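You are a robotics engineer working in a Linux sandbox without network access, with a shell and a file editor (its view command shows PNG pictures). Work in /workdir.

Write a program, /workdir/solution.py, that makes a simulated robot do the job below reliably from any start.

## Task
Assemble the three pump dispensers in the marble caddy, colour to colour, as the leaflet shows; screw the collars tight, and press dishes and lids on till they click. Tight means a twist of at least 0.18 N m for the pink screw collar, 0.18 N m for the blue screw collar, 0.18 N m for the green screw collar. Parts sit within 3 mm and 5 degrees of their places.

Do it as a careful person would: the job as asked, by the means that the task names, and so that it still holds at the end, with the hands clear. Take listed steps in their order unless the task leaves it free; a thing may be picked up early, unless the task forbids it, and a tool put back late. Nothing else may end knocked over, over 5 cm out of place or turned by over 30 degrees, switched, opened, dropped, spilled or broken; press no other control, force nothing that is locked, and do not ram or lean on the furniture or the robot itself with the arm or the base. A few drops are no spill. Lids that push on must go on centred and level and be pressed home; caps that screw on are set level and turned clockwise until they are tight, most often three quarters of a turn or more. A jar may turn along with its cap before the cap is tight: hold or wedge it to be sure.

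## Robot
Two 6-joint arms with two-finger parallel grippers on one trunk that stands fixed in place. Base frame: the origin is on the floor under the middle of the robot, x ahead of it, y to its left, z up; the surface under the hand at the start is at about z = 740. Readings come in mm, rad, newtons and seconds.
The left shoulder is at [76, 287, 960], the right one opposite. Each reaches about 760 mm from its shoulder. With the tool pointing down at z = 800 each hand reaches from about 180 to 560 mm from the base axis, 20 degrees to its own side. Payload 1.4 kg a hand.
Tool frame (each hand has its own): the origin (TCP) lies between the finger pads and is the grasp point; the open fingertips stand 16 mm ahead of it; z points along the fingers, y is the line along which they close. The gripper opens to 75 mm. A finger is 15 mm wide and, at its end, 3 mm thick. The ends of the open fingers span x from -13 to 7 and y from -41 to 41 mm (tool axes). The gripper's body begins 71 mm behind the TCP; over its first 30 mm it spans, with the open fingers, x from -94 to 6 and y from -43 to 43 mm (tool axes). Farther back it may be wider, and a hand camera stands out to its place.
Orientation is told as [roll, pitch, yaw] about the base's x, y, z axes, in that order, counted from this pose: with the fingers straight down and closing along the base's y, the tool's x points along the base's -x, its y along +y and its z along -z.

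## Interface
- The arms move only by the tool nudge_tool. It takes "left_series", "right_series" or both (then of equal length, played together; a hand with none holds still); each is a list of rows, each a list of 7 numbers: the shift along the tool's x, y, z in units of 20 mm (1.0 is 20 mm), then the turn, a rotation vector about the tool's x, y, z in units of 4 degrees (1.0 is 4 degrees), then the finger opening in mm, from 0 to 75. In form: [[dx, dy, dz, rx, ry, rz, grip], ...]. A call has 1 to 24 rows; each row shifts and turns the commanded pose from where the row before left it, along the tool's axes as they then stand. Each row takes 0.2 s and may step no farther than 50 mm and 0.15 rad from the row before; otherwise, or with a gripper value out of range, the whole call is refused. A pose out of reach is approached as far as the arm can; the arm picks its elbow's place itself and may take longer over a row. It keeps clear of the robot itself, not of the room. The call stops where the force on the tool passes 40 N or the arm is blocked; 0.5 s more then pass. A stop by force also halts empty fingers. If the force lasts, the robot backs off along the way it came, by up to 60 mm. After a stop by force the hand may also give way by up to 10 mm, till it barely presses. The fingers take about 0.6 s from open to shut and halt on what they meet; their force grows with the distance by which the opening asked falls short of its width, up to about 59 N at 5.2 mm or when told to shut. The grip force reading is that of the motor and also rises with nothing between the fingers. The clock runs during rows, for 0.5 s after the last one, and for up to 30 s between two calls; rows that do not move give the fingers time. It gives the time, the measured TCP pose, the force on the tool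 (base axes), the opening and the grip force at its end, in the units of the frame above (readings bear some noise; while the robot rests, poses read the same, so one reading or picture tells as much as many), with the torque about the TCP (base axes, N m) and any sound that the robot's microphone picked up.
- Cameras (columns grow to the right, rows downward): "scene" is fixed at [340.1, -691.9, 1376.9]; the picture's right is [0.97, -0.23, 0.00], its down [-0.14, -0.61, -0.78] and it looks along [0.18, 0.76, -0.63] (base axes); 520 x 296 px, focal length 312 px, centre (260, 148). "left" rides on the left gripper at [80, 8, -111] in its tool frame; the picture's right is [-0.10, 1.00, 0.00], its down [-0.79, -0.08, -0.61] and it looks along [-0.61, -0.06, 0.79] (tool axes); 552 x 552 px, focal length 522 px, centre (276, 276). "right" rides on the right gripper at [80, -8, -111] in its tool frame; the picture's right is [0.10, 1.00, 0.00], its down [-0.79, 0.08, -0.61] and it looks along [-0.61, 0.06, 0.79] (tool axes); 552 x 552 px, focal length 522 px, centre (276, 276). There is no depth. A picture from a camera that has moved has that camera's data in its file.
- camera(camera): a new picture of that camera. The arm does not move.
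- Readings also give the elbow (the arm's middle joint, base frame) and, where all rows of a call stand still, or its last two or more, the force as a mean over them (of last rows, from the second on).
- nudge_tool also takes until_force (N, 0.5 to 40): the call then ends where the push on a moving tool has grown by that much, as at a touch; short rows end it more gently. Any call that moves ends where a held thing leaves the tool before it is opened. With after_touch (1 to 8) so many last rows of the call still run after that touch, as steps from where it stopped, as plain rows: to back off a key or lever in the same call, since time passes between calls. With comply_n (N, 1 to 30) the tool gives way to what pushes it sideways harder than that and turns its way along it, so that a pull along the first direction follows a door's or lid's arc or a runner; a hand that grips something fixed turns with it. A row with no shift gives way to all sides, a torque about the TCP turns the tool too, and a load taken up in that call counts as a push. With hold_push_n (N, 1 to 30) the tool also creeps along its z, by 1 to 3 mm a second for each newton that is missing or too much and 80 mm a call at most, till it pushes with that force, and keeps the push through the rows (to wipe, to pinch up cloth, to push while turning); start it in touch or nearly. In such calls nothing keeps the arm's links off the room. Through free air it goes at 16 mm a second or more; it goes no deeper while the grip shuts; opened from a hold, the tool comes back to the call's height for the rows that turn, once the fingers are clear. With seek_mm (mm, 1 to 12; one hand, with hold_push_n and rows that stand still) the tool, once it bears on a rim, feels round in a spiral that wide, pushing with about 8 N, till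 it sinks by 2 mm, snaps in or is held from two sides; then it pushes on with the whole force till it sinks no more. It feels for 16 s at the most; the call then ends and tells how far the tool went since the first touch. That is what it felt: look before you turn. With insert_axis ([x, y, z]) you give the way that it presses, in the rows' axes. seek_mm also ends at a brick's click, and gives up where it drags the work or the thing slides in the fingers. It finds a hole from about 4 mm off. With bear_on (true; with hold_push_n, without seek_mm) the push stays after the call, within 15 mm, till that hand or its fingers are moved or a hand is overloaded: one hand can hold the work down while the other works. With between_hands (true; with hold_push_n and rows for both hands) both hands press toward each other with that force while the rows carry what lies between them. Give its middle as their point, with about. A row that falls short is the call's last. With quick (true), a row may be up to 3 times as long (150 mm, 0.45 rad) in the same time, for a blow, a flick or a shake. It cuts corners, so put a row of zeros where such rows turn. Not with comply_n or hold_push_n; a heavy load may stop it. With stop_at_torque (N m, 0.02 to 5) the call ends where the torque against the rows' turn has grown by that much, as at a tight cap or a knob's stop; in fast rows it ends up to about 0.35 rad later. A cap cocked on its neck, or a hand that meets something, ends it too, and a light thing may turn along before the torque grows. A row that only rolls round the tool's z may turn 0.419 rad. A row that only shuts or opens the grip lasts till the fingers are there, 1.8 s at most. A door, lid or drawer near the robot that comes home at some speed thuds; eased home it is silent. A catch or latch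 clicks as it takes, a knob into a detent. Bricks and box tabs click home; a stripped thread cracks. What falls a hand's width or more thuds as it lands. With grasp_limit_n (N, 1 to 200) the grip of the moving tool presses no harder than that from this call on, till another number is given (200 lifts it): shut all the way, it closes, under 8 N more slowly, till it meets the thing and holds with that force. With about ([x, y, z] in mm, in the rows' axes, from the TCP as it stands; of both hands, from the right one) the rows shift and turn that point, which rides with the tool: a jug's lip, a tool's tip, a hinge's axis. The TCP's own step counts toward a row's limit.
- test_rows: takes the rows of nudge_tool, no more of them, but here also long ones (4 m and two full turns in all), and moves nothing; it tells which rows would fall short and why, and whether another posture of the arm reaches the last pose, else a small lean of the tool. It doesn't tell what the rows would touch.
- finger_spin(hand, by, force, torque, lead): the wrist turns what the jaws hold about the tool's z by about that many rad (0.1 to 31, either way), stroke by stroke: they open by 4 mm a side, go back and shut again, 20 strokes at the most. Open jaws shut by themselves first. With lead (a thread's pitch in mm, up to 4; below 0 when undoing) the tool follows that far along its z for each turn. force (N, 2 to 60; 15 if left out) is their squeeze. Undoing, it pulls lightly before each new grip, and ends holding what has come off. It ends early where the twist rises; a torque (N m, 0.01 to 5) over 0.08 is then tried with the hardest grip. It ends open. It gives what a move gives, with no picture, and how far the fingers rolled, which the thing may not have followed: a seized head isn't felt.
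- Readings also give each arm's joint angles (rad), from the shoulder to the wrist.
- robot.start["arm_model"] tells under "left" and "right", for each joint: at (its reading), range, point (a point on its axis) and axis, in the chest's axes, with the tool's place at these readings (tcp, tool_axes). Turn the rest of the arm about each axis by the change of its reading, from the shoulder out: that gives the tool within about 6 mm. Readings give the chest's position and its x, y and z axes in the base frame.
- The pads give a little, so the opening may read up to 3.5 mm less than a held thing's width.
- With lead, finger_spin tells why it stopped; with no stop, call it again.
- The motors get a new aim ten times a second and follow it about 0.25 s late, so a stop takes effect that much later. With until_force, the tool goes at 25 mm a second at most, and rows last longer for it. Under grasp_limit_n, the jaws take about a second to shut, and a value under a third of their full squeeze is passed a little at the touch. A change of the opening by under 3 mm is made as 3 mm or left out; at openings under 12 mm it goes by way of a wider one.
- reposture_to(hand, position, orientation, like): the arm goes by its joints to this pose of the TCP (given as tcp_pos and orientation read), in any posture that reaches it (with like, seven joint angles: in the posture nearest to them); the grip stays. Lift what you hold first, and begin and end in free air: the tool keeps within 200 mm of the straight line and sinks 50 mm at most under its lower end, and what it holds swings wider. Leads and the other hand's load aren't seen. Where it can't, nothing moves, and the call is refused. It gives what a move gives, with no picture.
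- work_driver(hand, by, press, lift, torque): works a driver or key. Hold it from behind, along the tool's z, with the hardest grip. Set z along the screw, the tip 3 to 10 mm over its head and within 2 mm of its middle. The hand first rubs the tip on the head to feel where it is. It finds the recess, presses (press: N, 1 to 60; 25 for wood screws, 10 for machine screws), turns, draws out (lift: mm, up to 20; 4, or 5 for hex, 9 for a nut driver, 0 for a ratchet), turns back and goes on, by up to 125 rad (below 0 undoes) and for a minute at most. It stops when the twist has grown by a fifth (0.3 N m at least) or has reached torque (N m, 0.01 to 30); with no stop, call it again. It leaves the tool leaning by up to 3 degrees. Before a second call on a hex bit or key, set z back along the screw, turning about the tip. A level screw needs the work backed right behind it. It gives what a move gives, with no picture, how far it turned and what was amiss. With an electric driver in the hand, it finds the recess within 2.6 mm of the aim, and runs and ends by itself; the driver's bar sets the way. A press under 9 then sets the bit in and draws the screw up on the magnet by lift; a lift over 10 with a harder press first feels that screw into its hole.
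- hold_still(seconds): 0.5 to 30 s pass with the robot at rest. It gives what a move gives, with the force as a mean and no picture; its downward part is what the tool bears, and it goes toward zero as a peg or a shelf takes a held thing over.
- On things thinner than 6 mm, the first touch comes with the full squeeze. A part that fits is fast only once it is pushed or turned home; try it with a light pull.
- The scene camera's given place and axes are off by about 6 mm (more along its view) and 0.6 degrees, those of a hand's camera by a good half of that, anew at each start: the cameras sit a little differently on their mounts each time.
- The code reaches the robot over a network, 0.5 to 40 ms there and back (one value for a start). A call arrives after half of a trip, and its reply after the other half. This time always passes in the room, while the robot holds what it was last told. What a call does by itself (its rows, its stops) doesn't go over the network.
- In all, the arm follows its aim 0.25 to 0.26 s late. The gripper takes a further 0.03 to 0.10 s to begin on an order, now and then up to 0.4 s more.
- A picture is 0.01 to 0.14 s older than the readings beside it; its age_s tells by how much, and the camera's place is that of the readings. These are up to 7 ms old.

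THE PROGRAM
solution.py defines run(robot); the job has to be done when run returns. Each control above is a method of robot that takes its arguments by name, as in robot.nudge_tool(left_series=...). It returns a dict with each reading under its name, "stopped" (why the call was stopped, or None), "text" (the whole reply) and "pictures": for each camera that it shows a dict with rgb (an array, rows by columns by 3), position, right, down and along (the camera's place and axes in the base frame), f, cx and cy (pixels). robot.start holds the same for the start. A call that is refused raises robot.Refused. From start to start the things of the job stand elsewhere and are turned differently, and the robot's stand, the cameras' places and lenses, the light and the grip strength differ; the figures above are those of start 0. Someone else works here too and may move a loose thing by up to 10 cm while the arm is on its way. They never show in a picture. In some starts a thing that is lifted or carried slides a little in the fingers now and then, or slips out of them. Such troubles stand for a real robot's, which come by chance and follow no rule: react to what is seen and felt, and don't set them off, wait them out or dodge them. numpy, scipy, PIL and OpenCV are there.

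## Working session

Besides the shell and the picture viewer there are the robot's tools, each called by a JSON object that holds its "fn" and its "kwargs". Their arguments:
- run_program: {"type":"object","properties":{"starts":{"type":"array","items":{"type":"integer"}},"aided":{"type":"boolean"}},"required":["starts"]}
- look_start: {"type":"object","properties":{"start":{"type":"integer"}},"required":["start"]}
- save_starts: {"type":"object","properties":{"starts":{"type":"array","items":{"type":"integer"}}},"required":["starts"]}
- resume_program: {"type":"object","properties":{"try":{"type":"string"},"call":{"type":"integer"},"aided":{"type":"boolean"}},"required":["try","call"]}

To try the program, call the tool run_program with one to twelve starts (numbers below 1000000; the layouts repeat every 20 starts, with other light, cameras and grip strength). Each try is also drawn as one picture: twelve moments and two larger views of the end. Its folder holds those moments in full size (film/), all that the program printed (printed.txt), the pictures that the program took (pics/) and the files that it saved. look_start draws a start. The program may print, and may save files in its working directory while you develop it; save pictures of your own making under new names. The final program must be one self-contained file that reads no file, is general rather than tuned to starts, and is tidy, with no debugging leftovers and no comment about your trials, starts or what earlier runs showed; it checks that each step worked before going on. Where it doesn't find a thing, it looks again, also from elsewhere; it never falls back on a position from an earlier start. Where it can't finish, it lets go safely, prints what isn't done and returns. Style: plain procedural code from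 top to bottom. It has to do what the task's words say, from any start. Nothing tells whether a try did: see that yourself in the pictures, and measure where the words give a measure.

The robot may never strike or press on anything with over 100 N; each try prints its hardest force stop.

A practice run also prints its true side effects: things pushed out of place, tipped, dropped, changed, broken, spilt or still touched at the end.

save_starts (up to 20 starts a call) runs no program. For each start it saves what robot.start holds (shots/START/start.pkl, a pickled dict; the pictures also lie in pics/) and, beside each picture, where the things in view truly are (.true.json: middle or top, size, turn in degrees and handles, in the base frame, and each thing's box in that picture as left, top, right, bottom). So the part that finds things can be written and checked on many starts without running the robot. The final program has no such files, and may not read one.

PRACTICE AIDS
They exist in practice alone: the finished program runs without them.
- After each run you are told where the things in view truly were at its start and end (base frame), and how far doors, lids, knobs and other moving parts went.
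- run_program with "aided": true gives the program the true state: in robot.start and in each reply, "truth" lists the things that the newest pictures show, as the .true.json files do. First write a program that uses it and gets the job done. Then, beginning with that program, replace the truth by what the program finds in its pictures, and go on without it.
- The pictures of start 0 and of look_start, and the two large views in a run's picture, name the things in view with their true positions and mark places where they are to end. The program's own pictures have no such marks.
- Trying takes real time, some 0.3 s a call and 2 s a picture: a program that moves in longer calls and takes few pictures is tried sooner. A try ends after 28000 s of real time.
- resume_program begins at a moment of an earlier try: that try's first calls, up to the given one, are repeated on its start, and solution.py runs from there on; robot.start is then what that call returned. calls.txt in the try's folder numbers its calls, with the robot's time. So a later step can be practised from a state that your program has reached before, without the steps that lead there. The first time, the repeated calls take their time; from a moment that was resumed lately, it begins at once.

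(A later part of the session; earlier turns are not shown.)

```bash
cd /workdir && ls dev && wc -l dev/p?.py dev/harness.py
```

```text
build.sh
cal_caddy.py
cal_finger.py
cal_kin.py
cal_parts.py
geo.py
harness.py
kin.py
lib0.py
mont.py
off.py
old
ov.py
p1.py
p2.py
p3.py
p4.py
p5.py
p6.py
res.sh
show_parts.py
t_plan.py
t_q.py
t_vis.py
x1.py
x10.py
x11.py
x2.py
x3.py
x4.py
x5.py
x6.py
x7.py
x8.py
x9.py
  447 dev/p1.py
  260 dev/p2.py
  322 dev/p3.py
  141 dev/p4.py
  229 dev/p5.py
  131 dev/p6.py
  111 dev/harness.py
 1641 total
```

```bash
cd /workdir && cat dev/p1.py
```

```text
"""Assemble three pump dispensers in the caddy: bottles, cores, collars, dishes, lids.

Each hand camera is calibrated on its own fingers and on the caddy.  Parts are then
found and followed by fitting their outlines to the pictures.  Lengths are in mm,
angles in rad, and poses are 4 x 4 matrices in the base frame unless named otherwise.
"""
from types import SimpleNamespace as Record

import cv2
import numpy as np
from scipy.spatial import ConvexHull
from scipy.spatial.transform import Rotation

UP = np.array([0.0, 0.0, 1.0])
DEG = np.pi / 180
TABLE_Z, BOARD_Z = 740.0, 748.0
FAR_X = 675.0                       # the leaflet stands beyond this
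COLOURS = ("pink", "blue", "green")
TINTS = {"pink": 1, "blue": 2, "green": 3, "steel": 4}
LAST_ROW = 405                      # the gripper's body hides the picture from here on
RANDOM = np.random.default_rng(0)


class Trouble(Exception):
    """A step did not work out."""


# ---------------------------------------------------------------- geometry

def unit(v):
    return v / np.maximum(np.linalg.norm(v, axis=-1, keepdims=True), 1e-9)


def rot(vector):
    return cv2.Rodrigues(np.asarray(vector, float))[0]


def rotvec(matrix):
    return Rotation.from_matrix(matrix).as_rotvec()


def frame(place=(0, 0, 0), axes=np.eye(3)):
    pose = np.eye(4)
    pose[:3, :3], pose[:3, 3] = axes, place
    return pose


def upright(x, y, z, yaw=0.0):
    return frame((x, y, z), rot((0, 0, yaw)))


def inv(pose):
    return frame(-pose[:3, :3].T @ pose[:3, 3], pose[:3, :3].T)


def carry(pose, points):
    return np.asarray(points, float) @ pose[:3, :3].T + pose[:3, 3]


def bump(pose, step):
    """The pose shifted by step[:3] and turned about its own origin by step[3:]."""
    return frame(pose[:3, 3] + step[:3], rot(step[3:]) @ pose[:3, :3])


def gap(a, b):
    """The step that bumps b into a."""
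    return np.r_[a[:3, 3] - b[:3, 3], rotvec(a[:3, :3] @ b[:3, :3].T)]


def distance(a, b):
    return np.linalg.norm(a[:3, 3] - b[:3, 3])


def raised(pose, height):
    return frame(height * UP) @ pose


def yaw_of(pose):
    return np.arctan2(-pose[0, 1], pose[1, 1])


def lean_of(pose):
    return np.arccos(np.clip(pose[2, 2], -1, 1))


def pitch_of(pose, yaw):
    """How far the pose leans toward a heading."""
    ahead, _, up = pose[:3, 2] @ rot(UP * yaw)
    return np.arctan2(ahead, up)


def standing(pose):
    """The pose without its lean, if that is slight."""
    return upright(*pose[:3, 3], yaw_of(pose)) if lean_of(pose) < 6 * DEG else pose


def wrapped(angle, period=2 * np.pi):
    return (angle + period / 2) % period - period / 2


# ---------------------------------------------------------------- shapes
# A shape has edge samples (point, direction, the normals of its two faces, whether it
# shows only as an outline, whether it lies in a hole, length), convex solids that hide
# what is behind them, and points at which its colour shows.

def ring(half_x, half_y, radius, z, n=4, at=(0, 0)):
    """A rounded rectangle, or a circle if the radius fills it."""
    points = []
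    for k, (sx, sy) in enumerate(((1, 1), (-1, 1), (-1, -1), (1, -1))):
        t = (k + np.arange(n + (half_x > radius)) / n) * np.pi / 2
        points.append(np.c_[at[0] + sx * (half_x - radius) + radius * np.cos(t),
                            at[1] + sy * (half_y - radius) + radius * np.sin(t), np.full(len(t), z)])
    return np.vstack(points)


def circle(radius, z, n=12):
    return ring(radius, radius, radius, z, n)


def square(half, z, at=(0, 0)):
    return np.array([(at[0] + sx * half, at[1] + sy * half, z) for sx, sy in ((1, 1), (-1, 1), (-1, -1), (1, -1))])


def segments(a, b, face1, face2, outline=False, sunk=False, step=2.0):
    length = np.linalg.norm(b - a, axis=1)
    count = np.maximum(np.round(length / step), 1).astype(int)
    i = np.repeat(np.arange(len(a)), count)
    t = (np.arange(len(i)) - np.repeat(np.cumsum(count) - count, count) + 0.5) / count[i]
    ones = np.ones((len(a), 1))
    rest = np.c_[unit(b - a), face1 * ones, face2 * ones, outline * ones, sunk * ones, length / count]
    return np.c_[a[i] + t[:, None] * (b - a)[i], rest[i]]


def loop(points, face1, face2=None, **how):
    return segments(points, np.roll(points, -1, 0), face1, face1 if face2 is None else face2, **how)


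def inward(points):
    return unit(np.cross(UP, np.roll(points, -1, 0) - points))


def stack(rings, kinds, step=2.0):
    """Edges of a body given by rings from the foot up; a ring is an (o)utline, a (c)rease or unseen (-)."""
    faces = [unit(np.cross(np.roll(a + b, -1, 0) - a - b, b - a + np.roll(b - a, -1, 0)))
             for a, b in zip(rings, rings[1:])]
    edges = [loop(points, below, above, outline=kind == "o", step=step)
             for points, below, above, kind in zip(rings, [-UP] + faces, faces + [UP], kinds) if kind != "-"]
    edges += [segments(a, b, np.roll(face, 1, 0), face, outline=True, step=step)
              for a, b, face in zip(rings, rings[1:], faces) if b[0, 2] - a[0, 2] > 2.5]
    return np.vstack(edges)


def solid(*points):
    planes = ConvexHull(np.vstack(points)).equations
    return planes[np.unique(np.round(planes, 2), axis=0, return_index=True)[1]]


def lathe(profile, kinds, pieces, spots, extra=()):
    edges = stack([circle(r, z) for r, z in profile], kinds)
    solids = [solid(*[circle(*profile[k], 5) for k in piece]) for piece in pieces]
    return Record(edges=np.vstack([edges, *extra]), solids=solids, spots=np.vstack(spots), height=profile[-1][1],
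                  radius=max(r for r, _ in profile), round=True, play=0.0)


def bottle_shape():
    body = [ring(23.0, 23.0, 4.4, 0), ring(24.1, 24.1, 5.5, 1.4), ring(24.1, 24.1, 5.5, 64.8), ring(19.5, 19.5, 1, 69.9)]
    bore, lip = circle(7.8, 80.4), circle(9.1, 81.9)
    label = np.array([(24.1, -18.1, 34.6), (24.1, 18.1, 34.6), (24.1, 18.1, 48.9), (24.1, -18.1, 48.9)])
    turns = [rot(UP * k * np.pi / 2) for k in range(4)]
    shape = lathe([(14, 69.9), (14, 79.8), (12.5, 81.9)], "-oo", [(0, 1, 2)], [square(17, 68), square(8, 69)],
                  [stack(body, "oooo"), loop(bore, unit(inward(bore) + UP), sunk=True),
                   loop(lip, UP, unit(inward(lip) + UP), outline=True)]
                  + [loop(label @ turn.T, turn[:, 0]) for turn in turns])
    shape.solids.append(solid(*body))
    shape.radius, shape.round = 31.0, False
    return shape


def caddy_shape():
    body = [ring(110, 42, 7.8, 0.6, 6), ring(110, 42, 7.8, 25, 6), ring(109, 41, 6.8, 26, 6)]
    edges = [stack(body, "ooo", step=3)]
    for x in WELLS:
        lip, neck = square(25.9, 26, (x, WELL_Y)), square(24.3, 24.3, (x, WELL_Y))
        edges += [loop(ring(19.9, 4.95, 4, 26.1, at=(x, STRIPE_Y)), UP),
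                  loop(lip, UP, unit(inward(lip) + UP), outline=True, step=3),
                  loop(neck, inward(neck), sunk=True, step=3)]
    spots = np.array([(x + dx, STRIPE_Y, 26) for x in WELLS for dx in (-12, 0, 12)], float)
    return Record(edges=np.vstack(edges), solids=[solid(*body)], spots=spots, height=26.0, radius=118.0, round=False, play=0.0)


def finger_shape(opening):
    """Both fingers in the tool frame, as the hand camera sees them."""
    rim = np.array([(6.19, 17.88, -37.24), (5.91, 7.55, -11.77), (5.86, 2.65, 15.73), (5.01, 0.16, 15.76),
                    (-5.3, 0.13, 15.57), (-17.78, 0.15, 1.85), (-32.49, 1.13, -14.47)])
    root = np.array([(6, 3, -70), (6, 30, -70), (-80, 4, -70), (-5.3, 2.6, 15.5)])
    edges, solids = [], []
    for side in (-1, 1):
        points, back = (p * (1, side, 1) + (0, side * opening / 2, 0) for p in (rim, root))
        edges.append(segments(points[:-1], points[1:], -UP, -UP))
        solids += [solid(points[1:], [(6, side * (opening / 2 + 0.7), -12)]),
                   solid(points[[0, 1, 6]], back[:3], [(6, side * (opening / 2 + 0.7), -12)])]
    return Record(edges=np.vstack(edges), solids=solids, round=False, play=0.0)


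def joined(shape, part, place):
    """The shape with a part fitted onto it at a place."""
    edges = np.c_[part.edges[:, :3] + place, part.edges[:, 3:]]
    solids = [np.c_[planes[:, :3], planes[:, 3] - planes[:, :3] @ place] for planes in part.solids]
    return Record(**{**vars(shape), "edges": np.vstack([shape.edges, edges]), "solids": shape.solids + solids,
                     "height": max(shape.height, part.height + place[2]), "play": 0.35})


def middle_of(shape, pose):
    return carry(pose, UP * shape.height / 2)


def lowest(shape, pose):
    return carry(pose, shape.edges[:, :3])[:, 2].min()


def resting(shape, pitch, yaw):
    """The pose in which a shape rests over the origin with its top pitched over toward yaw."""
    pose = frame(axes=rot(UP * yaw) @ rot((0, pitch, 0)))
    return frame((*-middle_of(shape, pose)[:2], -lowest(shape, pose))) @ pose


def mouth(radius, z, face):
    """The edge of a round hole in an end face."""
    return loop(circle(radius, z), face)


WELLS, WELL_Y, WELL_FLOOR, STRIPE_Y = (-68.05, 0.0, 68.05), 4.0, 8.0, -32.1
SHAPES = {
    "caddy": caddy_shape(),
    "rail": Record(solids=[solid(ring(115, 14, 1, 0), ring(115, 14, 1, 36))], height=36.0),
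    "bottle": bottle_shape(),
    "core": lathe([(3, 0), (3, 49.8), (4.1, 49.8), (7.4, 52.9), (7.4, 62), (12.8, 62), (12.8, 63.8), (6.4, 63.8),
                   (6.4, 80.8), (3.95, 80.8), (3.95, 89), (3.05, 89.8)], "o-oo-oo-o-oo",
                  [(0, 1), (2, 3, 4), (5, 6), (7, 8), (9, 10, 11)], [circle(8, 63, 1), circle(2, 71, 1)]),
    "collar": lathe([(18.75, 0.2), (18.75, 13.3), (16.55, 13.3), (16.55, 18), (15.55, 19.85)], "co-oo",
                    [(0, 1), (2, 3, 4)], [circle(12, 18, 2)], [mouth(6.95, 19.85, UP), mouth(15, 0.2, -UP)]),
    "dish": lathe([(7.05, 0.1), (7.05, 8.9), (14.8, 8.9), (14.8, 18)], "c-co", [(0, 1), (2, 3)], [circle(7, 18, 2)],
                  [loop(circle(14.05, 18), UP, inward(circle(14.05, 18)), outline=True)]),
    "lid": lathe([(19.05, 0.2), (19.05, 36), (18, 38.05)], "coo", [(0, 1, 2)], [circle(12, 36, 1), circle(12, 12, 1)],
                 [mouth(17, 0.2, -UP)]),
}

# Per kind: the height on the part at which it is gripped and its width there; its height over
# its base's foot when it first meets the base, when it comes to rest on it, and when it is home;
# how far off the middle it may be as it meets the base; the push (N) that takes it home; and
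# the pitches (degrees from upright) at which it can lie on the table.
PARTS = {
    "bottle": Record(grip=55.0, width=48.2, meets=26.0, rests=WELL_FLOOR, home=WELL_FLOOR, slack=1.5, push=5, lies=(0, 90)),
    "core": Record(grip=79.0, width=12.8, meets=82.0, rests=20.0, home=20.0, slack=2.5, push=4, lies=(81, 109)),
    "collar": Record(grip=14.5, width=37.5, meets=92.0, rests=79.7, home=72.3, slack=1.3, push=4, lies=(0, 90, 180)),
    "dish": Record(grip=15.0, width=29.6, meets=109.8, rests=102.7, home=101.6, slack=1.0, push=14, lies=(0, 49, 90, 180)),
    "lid": Record(grip=22.0, width=38.1, meets=119.6, rests=87.2, home=86.0, slack=1.5, push=17, lies=(0, 90, 180)),
}


# ---------------------------------------------------------------- vision

def develop(view, rgb):
    """Give a view its picture, the picture's colour classes and its distance to edges in 8 directions."""
    rgb = rgb.astype(np.float32)
    smooth = cv2.GaussianBlur(rgb, (0, 0), 1.1)
    r, g, b = np.moveaxis(smooth + 6, 2, 0)
    tint = np.zeros(r.shape, np.uint8)
    tint[(smooth.max(2) - smooth.min(2) < 0.4 * smooth.max(2))] = TINTS["steel"]
    tint[(g < 0.83 * r) & (b > 1.02 * g)] = TINTS["pink"]
    tint[(r < 0.7 * b) & (g < 0.92 * b)] = TINTS["blue"]
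    tint[np.maximum(r, b) < 0.8 * g] = TINTS["green"]
    dx, dy = (cv2.Sobel(np.sqrt(smooth + 10), -1, *axis) for axis in ((1, 0), (0, 1)))
    xx, xy, yy = (dx * dx).sum(2), (dx * dy).sum(2), (dy * dy).sum(2)
    angle, strength = 0.5 * np.arctan2(2 * xy, xx - yy), 100 * np.sqrt(xx + yy)
    edge = cv2.Canny((strength * np.cos(angle)).astype(np.int16), (strength * np.sin(angle)).astype(np.int16),
                     110, 200, L2gradient=True) > 0
    near = np.stack([cv2.distanceTransform((~edge | (np.cos(2 * angle - k * np.pi / 4) < 0.7)).astype(np.uint8),
                                           cv2.DIST_L2, 3) for k in range(8)])
    view.image, view.tint, view.near = cv2.GaussianBlur(rgb, (0, 0), 0.7), tint, np.minimum(near, 99)
    return view


def pixels(view, points):
    seen = (points - view.pose[:3, 3]) @ view.pose[:3, :3]
    return seen[..., :2] / np.maximum(seen[..., 2:], 1) * view.f + view.centre


def in_picture(view, at):
    return (at > 4).all(-1) & (at < (2 * view.centre[0] - 4, LAST_ROW)).all(-1)


def lookup(table, at, *layer):
    at = np.clip(np.round(at).astype(int), 0, np.array(table.shape[:-3:-1]) - 1)
    return table[(*layer, at[..., 1], at[..., 0])]


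def hidden(planes, points, eye, margin):
    """Whether a convex solid, grown by the margin, lies between each point and the eye."""
    a = points @ planes[:, :3].T + planes[:, 3] - margin
    b = planes[:, :3] @ eye + planes[:, 3] - margin
    t = a / np.where(np.abs(a - b) < 1e-9, 1e-9, a - b)
    return np.maximum(np.where(a > b, t, 0).max(1), 0) < np.minimum(np.where(a < b, t, 1).min(1), 1)


def screened(view, points, screens):
    """Whether any of the screens (shape, pose, margin) hides each point."""
    covered = np.zeros(len(points), bool)
    for shape, pose, margin in list(view.screens) + list(screens):
        back = inv(pose)
        for planes in shape.solids:
            covered |= hidden(planes, carry(back, points), carry(back, view.pose[:3, 3]), margin)
    return covered


def outline(view, shape, pose, screens=()):
    """The edge samples that the camera can see: base points, pixels, picture normals and weights."""
    edges, eye = shape.edges, carry(inv(pose), view.pose[:3, 3])
    ray = unit(eye - edges[:, :3])
    face1, face2 = (edges[:, 6:9] * ray).sum(1), (edges[:, 9:12] * ray).sum(1)
    shown = np.where(edges[:, 12] > 0, face1 * face2 < 0, np.maximum(face1, face2) > 0.1)
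    shown &= in_picture(view, pixels(view, carry(pose, edges[:, :3])))
    edges, ray = edges[shown], ray[shown]
    start = edges[:, :3] + ray * np.where(edges[:, 13:14] > 0, 1.8 / np.clip(ray[:, 2:], 0.25, 1), 0.3)
    shown = ~screened(view, carry(pose, edges[:, :3]), screens)
    for planes in shape.solids:
        shown &= ~hidden(planes, start, eye, -0.1)
    edges = edges[shown]
    points = carry(pose, edges[:, :3])
    at = pixels(view, points)
    along = pixels(view, points + 0.1 * edges[:, 3:6] @ pose[:3, :3].T) - at
    weight = np.minimum(10 * np.linalg.norm(along, axis=1) * edges[:, 14], 6) / 6
    return points, at, unit(along)[:, ::-1] * (-1, 1), weight


def direction_bins(normals):
    return np.round(np.arctan2(normals[:, 1], normals[:, 0]) * 8 / np.pi).astype(int) % 8


def nearest_edges(view, at, normals, reach):
    """For each sample, how far along its normal the likeliest edge lies, and that edge's strength."""
    steps = np.arange(-reach - 1, reach + 1.01, 0.5)
    line = at[:, None] + steps[None, :, None] * normals[:, None]
    across = (normals[:, ::-1] * (1, -1))[:, None]
    shade = sum(cv2.remap(view.image, (line + k * across).astype(np.float32), None, cv2.INTER_LINEAR,
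                          borderMode=cv2.BORDER_REPLICATE) for k in (-1.5, 0, 1.5)) / 3
    slope, steps = np.linalg.norm(shade[:, 2:] - shade[:, :-2], axis=2), steps[2:-2]
    before, middle, after = slope[:, :-2], slope[:, 1:-1], slope[:, 2:]
    merit = np.where((middle > before) & (middle >= after), np.sqrt(middle) * np.exp(-(steps / reach) ** 2), 0)
    best = np.arange(len(at)), merit.argmax(1)
    fine = 0.25 * (before - after)[best] / np.minimum((before - 2 * middle + after)[best], -1e-6)
    found = merit[best] > 0
    return (steps[best[1]] + fine) * found, middle[best] * found


def refine(view, shape, pose, prior, spread, screens=(), reaches=(5, 3, 2, 2)):
    """Least-squares fit of a shape's pose to the picture's edges; spread is the prior's doubt per axis."""
    stiffness = np.diag(np.asarray(spread, float) ** -2)
    for reach in reaches:
        points, at, normals, weight = outline(view, shape, pose, screens)
        if weight.sum() < 10:
            return Record(pose=pose, quality=0.0, support=0.0, doubt=np.diag(np.square(spread)))
        offset, strength = nearest_edges(view, at, normals, reach)
        seen = carry(inv(view.pose), points)
        pull = view.f * np.c_[normals, -(normals * seen[:, :2]).sum(1) / seen[:, 2]] / seen[:, 2:] @ view.pose[:3, :3].T
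        slopes = np.c_[pull, np.cross(points - pose[:3, 3], pull)]
        step, strayed = np.zeros(6), gap(pose, prior)
        for scale in reach * np.array([0.8, 0.6, 0.4, 0.3, 0.25]):
            trust = weight * strength ** 2 / (strength ** 2 + 64) / (1 + ((offset - slopes @ step) / scale) ** 2) ** 2
            weighted = slopes.T * trust * (2 / reach) ** 2
            step = np.linalg.solve(weighted @ slopes + stiffness, weighted @ offset - stiffness @ strayed)
        pose = bump(pose, step)
    agree = weight * (np.abs(offset - slopes @ step) < 1.0 + shape.play * view.f / seen[:, 2]) * (strength > 3)
    every, agreed = ((pull.T * w) @ pull + np.eye(3) for w in (weight, agree))
    weakest = np.linalg.eigvals(np.linalg.solve(every, agreed)).real.min()
    return Record(pose=pose, quality=0.5 * (weakest + agree.sum() / weight.sum()), support=agree.sum(),
                  doubt=np.linalg.inv(weighted @ slopes + stiffness))


def coarse(view, shape, prior, spread, screens):
    """Home in on the pose by drawing many near the prior and keeping those that lie best on edges."""
    points, at, normals, weight = outline(view, shape, prior, screens)
    if len(points) < 12:
        return prior
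    some = RANDOM.choice(len(points), 120, p=weight / weight.sum())
    arms, bins = points[some] - prior[:3, 3], direction_bins(normals[some])
    spread = np.asarray(spread, float)
    steps = RANDOM.normal(size=(600, 6)) * spread
    for blur in (8, 6, 4, 3, 2.5, 2, 2):
        moved = prior[:3, 3] + steps[:, None, :3] + arms @ Rotation.from_rotvec(steps[:, 3:]).as_matrix().swapaxes(1, 2)
        misses = lookup(view.near, pixels(view, moved), bins)
        merit = (1 / (1 + (misses / blur) ** 2)).mean(1) - 0.002 * ((steps / spread) ** 2).sum(1)
        best = steps[np.argsort(-merit)[:20]]
        scatter = (best - best.mean(0))[RANDOM.integers(20, size=(2, 280))]
        steps = np.vstack([best, best[RANDOM.integers(10, size=280)] + 0.5 * (scatter[0] - scatter[1])
                           + RANDOM.normal(size=(280, 6)) * spread * 0.015 * blur])
    return bump(prior, best[0])


def merit_of(fit):
    return fit.quality * fit.support ** 0.2


def locate(view, shape, prior, spread, screens=(), tries=3):
    """The best fit of a shape near the prior pose."""
    fits = [refine(view, shape, prior, prior, spread, screens)]
    for _ in range(tries):
        if max(fit.quality for fit in fits) > 0.9:
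            break
        fits.append(refine(view, shape, coarse(view, shape, prior, spread, screens), prior, spread, screens))
    return max(fits, key=merit_of)


def tint_share(view, shape, pose, tint, screens=()):
    """The share of the shape's unhidden colour spots that show the tint; 0.5 if all are hidden."""
    points = carry(pose, shape.spots)
    at = pixels(view, points)
    shown = in_picture(view, at) & ~screened(view, points, screens)
    return (lookup(view.tint, at) == tint)[shown].mean() if shown.any() else 0.5


def scan(view, shape, tint, middle, reach, rests, count):
    """The likeliest poses of a shape that rests in one of these ways on the level of middle, within reach of it."""
    offsets = np.stack(np.meshgrid(np.arange(-21, 22, 3.0), np.arange(-21, 22, 3.0), [0.0]), -1).reshape(-1, 3)
    tiles = np.arange(-np.ceil(reach / 45 - 0.5), np.ceil(reach / 45 + 0.5)) * 45
    found = []
    for dx in tiles:
        for dy in tiles:
            for rest in rests:
                pose = frame(np.add(middle, (dx, dy, 0))) @ rest
                at = pixels(view, carry(pose, shape.spots) + offsets[:, None])
                share = ((lookup(view.tint, at) == tint) & in_picture(view, at)).mean(1)
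                if share.max() < 0.45:
                    continue
                points, _, normals, weight = outline(view, shape, pose)
                if weight.sum() < 12:
                    continue
                shifts, share = offsets[share >= 0.45], share[share >= 0.45]
                misses = lookup(view.near, pixels(view, points + shifts[:, None]), direction_bins(normals))
                merit = 1 / (1 + (misses / 4) ** 2) @ weight / (weight.sum() + 10) + 0.3 * share
                found.append((merit.max(), frame(shifts[merit.argmax()]) @ pose))
    poses = []
    for _, pose in sorted(found, key=lambda item: -item[0]):
        if len(poses) < count and all(distance(pose, other) > 10 or lean_of(inv(pose) @ other) > 0.6 for other in poses):
            poses.append(pose)
    return poses
```

```bash
cd /workdir && cat dev/p2.py
```

```text
# ---------------------------------------------------------------- arms
# The readings come from the motors.  An arm's errors (joint offsets, sag under gravity,
# and small misplacements of its base and its tool) turn them into the true tool pose.

JOINTS = [0, 1, 3, 4, 5, 6]         # the readings also list a joint that the arm doesn't have
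DOWN = np.diag([-1.0, 1.0, -1.0])
LINK_WEIGHTS = np.array([0, 13.7, 9.8, 4.4, 3.4, 5.9]) / 1000
ERROR_DOUBT = np.r_[[0.03] * 6, [1e-6, 0.002, 0.002, 0.006, 0.008, 0.002], [2.0] * 3, [0.008] * 3, [0.7] * 3, [0.004] * 3]
JOINT_PLAY = 0.0015
STIFFNESS = np.array([80, 80, 80, 10, 10, 10]) * 1000.0     # N mm / rad
PINCH = np.array([-2.0, 0.0, 7.0])  # where the fingers hold a part, in the tool frame


def nearest_rotation(columns):
    return Rotation.from_matrix(np.transpose(columns)).as_matrix()


def picture_pose(picture):
    return frame(picture["position"], nearest_rotation([picture[axis] for axis in ("right", "down", "along")]))


def read_pose(reply, side):
    return frame(reply[side + "_tcp_pos"], Rotation.from_euler("xyz", reply[side + "_orientation"]).as_matrix() @ DOWN)


def make_arm(robot, side):
    start = robot.start
    model = {key: np.array(value) for key, value in start["arm_model"][side].items()}
    chest = frame(start["chest position"], nearest_rotation(start["chest axes"]))
    mount = inv(read_pose(start, side)) @ picture_pose(start["pictures"][side])
    arm = Record(robot=robot, side=side, sign=1 if side == "left" else -1, rest=model["at"][JOINTS],
                 limits=model["range"][JOINTS] + (0.03, -0.03), pivots=carry(chest, model["point"][JOINTS]),
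                 axes=unit(model["axis"][JOINTS]) @ chest[:3, :3].T, given_mount=mount, mount=mount,
                 rest_tool=chest @ frame(model["tcp"], nearest_rotation(model["tool_axes"])),
                 errors=np.zeros(24), white=np.ones(3), grip=75.0, held=None, heard="")
    note_reply(arm, start)
    arm.aim, arm.lag = arm.q, np.zeros(6)
    return arm


def forward(arm, q):
    """The tool pose at these joint angles, its rate of change per joint, and the joints' places."""
    pose, axes, pivots = np.eye(4), np.empty((6, 3)), np.empty((6, 3))
    for k in range(6):
        axes[k], pivots[k] = pose[:3, :3] @ arm.axes[k], carry(pose, arm.pivots[k])
        turn = rot(arm.axes[k] * (q[k] - arm.rest[k]))
        pose = pose @ frame(arm.pivots[k] - turn @ arm.pivots[k], turn)
    pose = pose @ arm.rest_tool
    return pose, np.c_[np.cross(axes, pose[:3, 3] - pivots), axes].T, pivots


def gravity_torques(arm, q):
    pose, rates, pivots = forward(arm, q)
    middles = np.vstack([(pivots[:3] + pivots[1:4]) / 2, pivots[4:], carry(pose, (-44, 0, -100))])
    return np.array([LINK_WEIGHTS[k:] @ np.cross(UP, middles[k:] - pivots[k]) @ rates[3:, k] for k in range(6)])


def true_chain(arm, q):
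    """The true tool pose at these joint readings, and its rate of change per joint."""
    offsets, sag, base, tool = arm.errors.reshape(4, 6)
    pose, rates, _ = forward(arm, q + offsets + sag * gravity_torques(arm, q))
    foot = frame(arm.pivots[0])
    return bump(foot, base) @ inv(foot) @ pose @ bump(np.eye(4), tool), rates


def tool_pose(arm):
    return true_chain(arm, arm.q)[0]


def solve_joints(arm, goal, q, chain=forward):
    """The joint angles near q at which the chain reaches the goal, or None."""
    scale = np.array([1, 1, 1, 200, 200, 200])
    for _ in range(25):
        pose, rates = chain(arm, q)[:2]
        miss, rates = gap(goal, pose) * scale, rates * scale[:, None]
        if np.linalg.norm(miss) < 0.02:
            return q
        change = np.linalg.solve(rates.T @ rates + 4 * np.eye(6), rates.T @ miss)
        q = np.clip(q + change * min(1, 0.4 / np.abs(change).max()), *arm.limits.T)
    return None


def note_pose(arm, pose):
    q = solve_joints(arm, pose, arm.q)
    if q is not None:
        arm.q = q


def note_reply(arm, reply):
    arm.reply, arm.q = reply, np.array(reply[arm.side + "_joint angles"])[JOINTS]
    arm.opening, arm.heard = reply[arm.side + "_opening"], arm.heard + str(reply.get("heard") or "")
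    note_pose(arm, read_pose(reply, arm.side))


def view_from(arm, tool):
    """The camera's view at a tool pose, in which the fingers hide what is behind them."""
    lens = arm.robot.start["pictures"][arm.side]
    return Record(pose=tool @ arm.mount, f=lens["f"], centre=np.array([lens["cx"], lens["cy"]]) - 0.5,
                  screens=[(finger_shape(arm.opening), tool, 0.7)])


def look(arm):
    picture = arm.robot.camera(camera=arm.side)["pictures"][arm.side]
    note_pose(arm, picture_pose(picture) @ inv(arm.given_mount))
    return develop(view_from(arm, tool_pose(arm)), picture["rgb"] / arm.white)


def leeway(arm, q):
    """How far the joints are from their ends, from a stretched elbow, and from folding the hand onto the body."""
    folded = min(2.9 - 0.55 * q[3], 2.6) - 2.5 * max(q[0] - 0.9, 0)
    return min((q - arm.limits[:, 0]).min(), (arm.limits[:, 1] - q).min(), q[2] - 0.5, folded - q[2])


def posture(arm, tool):
    """The joint readings for a tool pose that the arm reaches with ease, or None."""
    if np.linalg.norm(tool[:3, 3] - arm.pivots[1]) > 760:
        return None
    seed = np.array([-arm.sign * bearing(arm, tool[:3, 3]), 0.6, 1.4, 0.5, 1.57, 0])
    q = solve_joints(arm, tool, seed)
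    q = None if q is None else solve_joints(arm, tool, q, true_chain)
    return q if q is not None and leeway(arm, q) > 0.02 else None


def joint_path(arm, q, goals, step=30.0):
    """Joint readings along straight lines from q through the goals, or None where the arm can't follow."""
    path, here = [q], true_chain(arm, q)[0]
    for goal in goals:
        way = gap(goal, here)
        count = int(max(np.linalg.norm(way[:3]) / step, np.linalg.norm(way[3:]) / 0.12)) + 1
        for k in range(count):
            path.append(solve_joints(arm, bump(here, way * (k + 1) / count), path[-1], true_chain))
            if path[-1] is None:
                return None
        here = goal
    return path[1:]


def yielding(arm, q):
    """How far each joint's aim has to lead it for the fingers to press straight down with one newton."""
    tool, rates, _ = forward(arm, q)
    return rates.T @ np.r_[-UP, np.cross(tool[:3, :3] @ PINCH, -UP)] / STIFFNESS


def send(arm, rows, **options):
    """Run rows on the arm; why they ended early, or None."""
    try:
        note_reply(arm, arm.robot.nudge_tool(**{arm.side + "_series": rows}, **options))
    except arm.robot.Refused as refusal:
        return str(refusal)
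    return arm.reply["stopped"] or ("out of reach" if "out of reach" in arm.reply["text"] else None)


def follow(arm, path, push=0.0, **options):
    """Lead the joints along a path, pressing down with push (N, or one value for each step); the reason for a stop."""
    pushes = np.broadcast_to(push, len(path))
    aims = [arm.aim] + [q + arm.lag + force * yielding(arm, q) for q, force in zip(path, pushes)]
    rows = []
    for a, b in zip(aims, aims[1:]):
        way = gap(forward(arm, b)[0], forward(arm, a)[0])
        count = int(max(np.linalg.norm(way[:3]) / 45, np.linalg.norm(way[3:]) / 0.14, np.abs(b - a)[:4].max() / 0.12)) + 1
        poses = [forward(arm, q)[0] for q in np.linspace(a, b, count + 1)]
        steps = [inv(start) @ end for start, end in zip(poses, poses[1:])]
        rows += [[*(s[:3, 3] / 20).tolist(), *(rotvec(s[:3, :3]) / (4 * DEG)).tolist(), float(arm.grip)] for s in steps]
    for k in range(0, len(rows), 24):
        stop = send(arm, rows[k:k + 24], **options)
        if stop:
            arm.aim = arm.q
            return stop
    arm.aim = aims[-1]
    return None


def checked(arm, path):
    """The path with a pause at its end."""
    if path is None:
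        raise Trouble(f"the {arm.side} hand can't reach that far")
    return path + path[-1:]


def glide(arm, path):
    """Lead the joints through free air, and learn how far they trail their aims."""
    stop = follow(arm, checked(arm, path))
    if stop or distance(true_chain(arm, path[-1])[0], tool_pose(arm)) > 25:
        raise Trouble(f"the {arm.side} hand did not get through ({stop or 'held back'})")
    arm.lag = arm.aim - arm.q


def move(arm, *goals, step=30.0):
    glide(arm, joint_path(arm, arm.q, goals, step))


def hand_axes(tilt, yaw, roll=0.0):
    """Tool axes with the fingers pitched forward by tilt from straight down, heading along yaw."""
    return rot(UP * yaw) @ rot((0, -tilt, 0)) @ rot((roll, 0, 0)) @ DOWN


def bearing(arm, point):
    return np.arctan2(*(np.asarray(point)[:2] - arm.pivots[0, :2])[::-1])


def viewpoint(arm, point, away, tilt, swing, roll=0.0):
    """The tool pose that shows the point in the clear part of the picture; swing counts from the arm's bearing."""
    axes = hand_axes(tilt, bearing(arm, point) + swing, roll)
    return frame(point - axes @ (away * np.array([-0.42, 0, 0.907]) + arm.given_mount[:3, 3]), axes)


# ---------------------------------------------------------------- calibration

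def lever(point, pivot, axes=np.eye(3)):
    """How a shift and turn about the pivot, along the given axes, move a frame at the point."""
    return np.block([[axes, np.cross(axes.T, point - pivot).T], [np.zeros((3, 3)), axes]])


def fit_mount(arm, view, mounts):
    """Place the camera on the hand by the outline of the fingers."""
    given = view.pose @ inv(arm.given_mount)
    bare, fingers = Record(**{**vars(view), "screens": []}), finger_shape(arm.opening)
    spread = (4, 4, 4, 0.005, 0.005, 0.005)
    fit = refine(bare, fingers, view.pose @ inv(arm.mount), given, spread)
    if fit.quality < 0.85:
        fit = locate(bare, fingers, given, spread, tries=6)
    if fit.quality > 0.85:
        mounts.append(gap(inv(fit.pose) @ view.pose, arm.given_mount))
        arm.mount = bump(arm.given_mount, np.median(mounts, axis=0))
        view.screens = [(fingers, view.pose @ inv(arm.mount), 0.7)]


def fit_errors(arm, sightings):
    """Fit the arm's errors to sightings of the caddy; its pose, and how badly each sighting agrees."""
    arm.errors = np.zeros(24)
    first = true_chain(arm, sightings[0].q)[0] @ arm.mount @ sightings[0].seen
    caddy = upright(first[0, 3], first[1, 3], TABLE_Z, yaw_of(first))
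    slides = np.eye(6)[:, [0, 1, 5]]
    stiffness = np.diag(np.r_[ERROR_DOUBT ** -2, 0, 0, 0])
    for _ in range(4):
        normal, pull, misfits = stiffness.copy(), stiffness @ np.r_[arm.errors, 0, 0, 0], []
        for sighting in sightings:
            tool, rates = true_chain(arm, sighting.q)
            seen = tool @ arm.mount @ sighting.seen
            joints = lever(seen[:3, 3], tool[:3, 3]) @ rates
            slopes = np.c_[joints, joints * gravity_torques(arm, sighting.q), lever(seen[:3, 3], arm.pivots[0]),
                           lever(seen[:3, 3], tool[:3, 3], tool[:3, :3]), -slides]
            trust = np.linalg.inv(sighting.doubt + JOINT_PLAY ** 2 * joints @ joints.T + np.diag([0.05] * 3 + [1e-6] * 3))
            miss = gap(seen, caddy)
            normal, pull = normal + slopes.T @ trust @ slopes, pull + slopes.T @ trust @ miss
            misfits.append(np.sqrt(miss @ trust @ miss / 6))
        change = -np.linalg.solve(normal, pull)
        arm.errors, caddy = arm.errors + change[:24], bump(caddy, slides @ change[24:])
    return caddy, np.array(misfits)


def fit_white(arm, view, caddy):
    """Take the marble of the caddy as the camera's white."""
    points = carry(caddy, [(x, y, 26) for x in (-102, -34, 34, 102) for y in (-20, 0, 20)])
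    at = pixels(view, points)
    at = at[in_picture(view, at) & ~screened(view, points, ())]
    if len(at) > 4:
        colour = np.median([lookup(view.image[..., k], at) for k in range(3)], axis=1)
        arm.white = arm.white * colour / colour[1]
```

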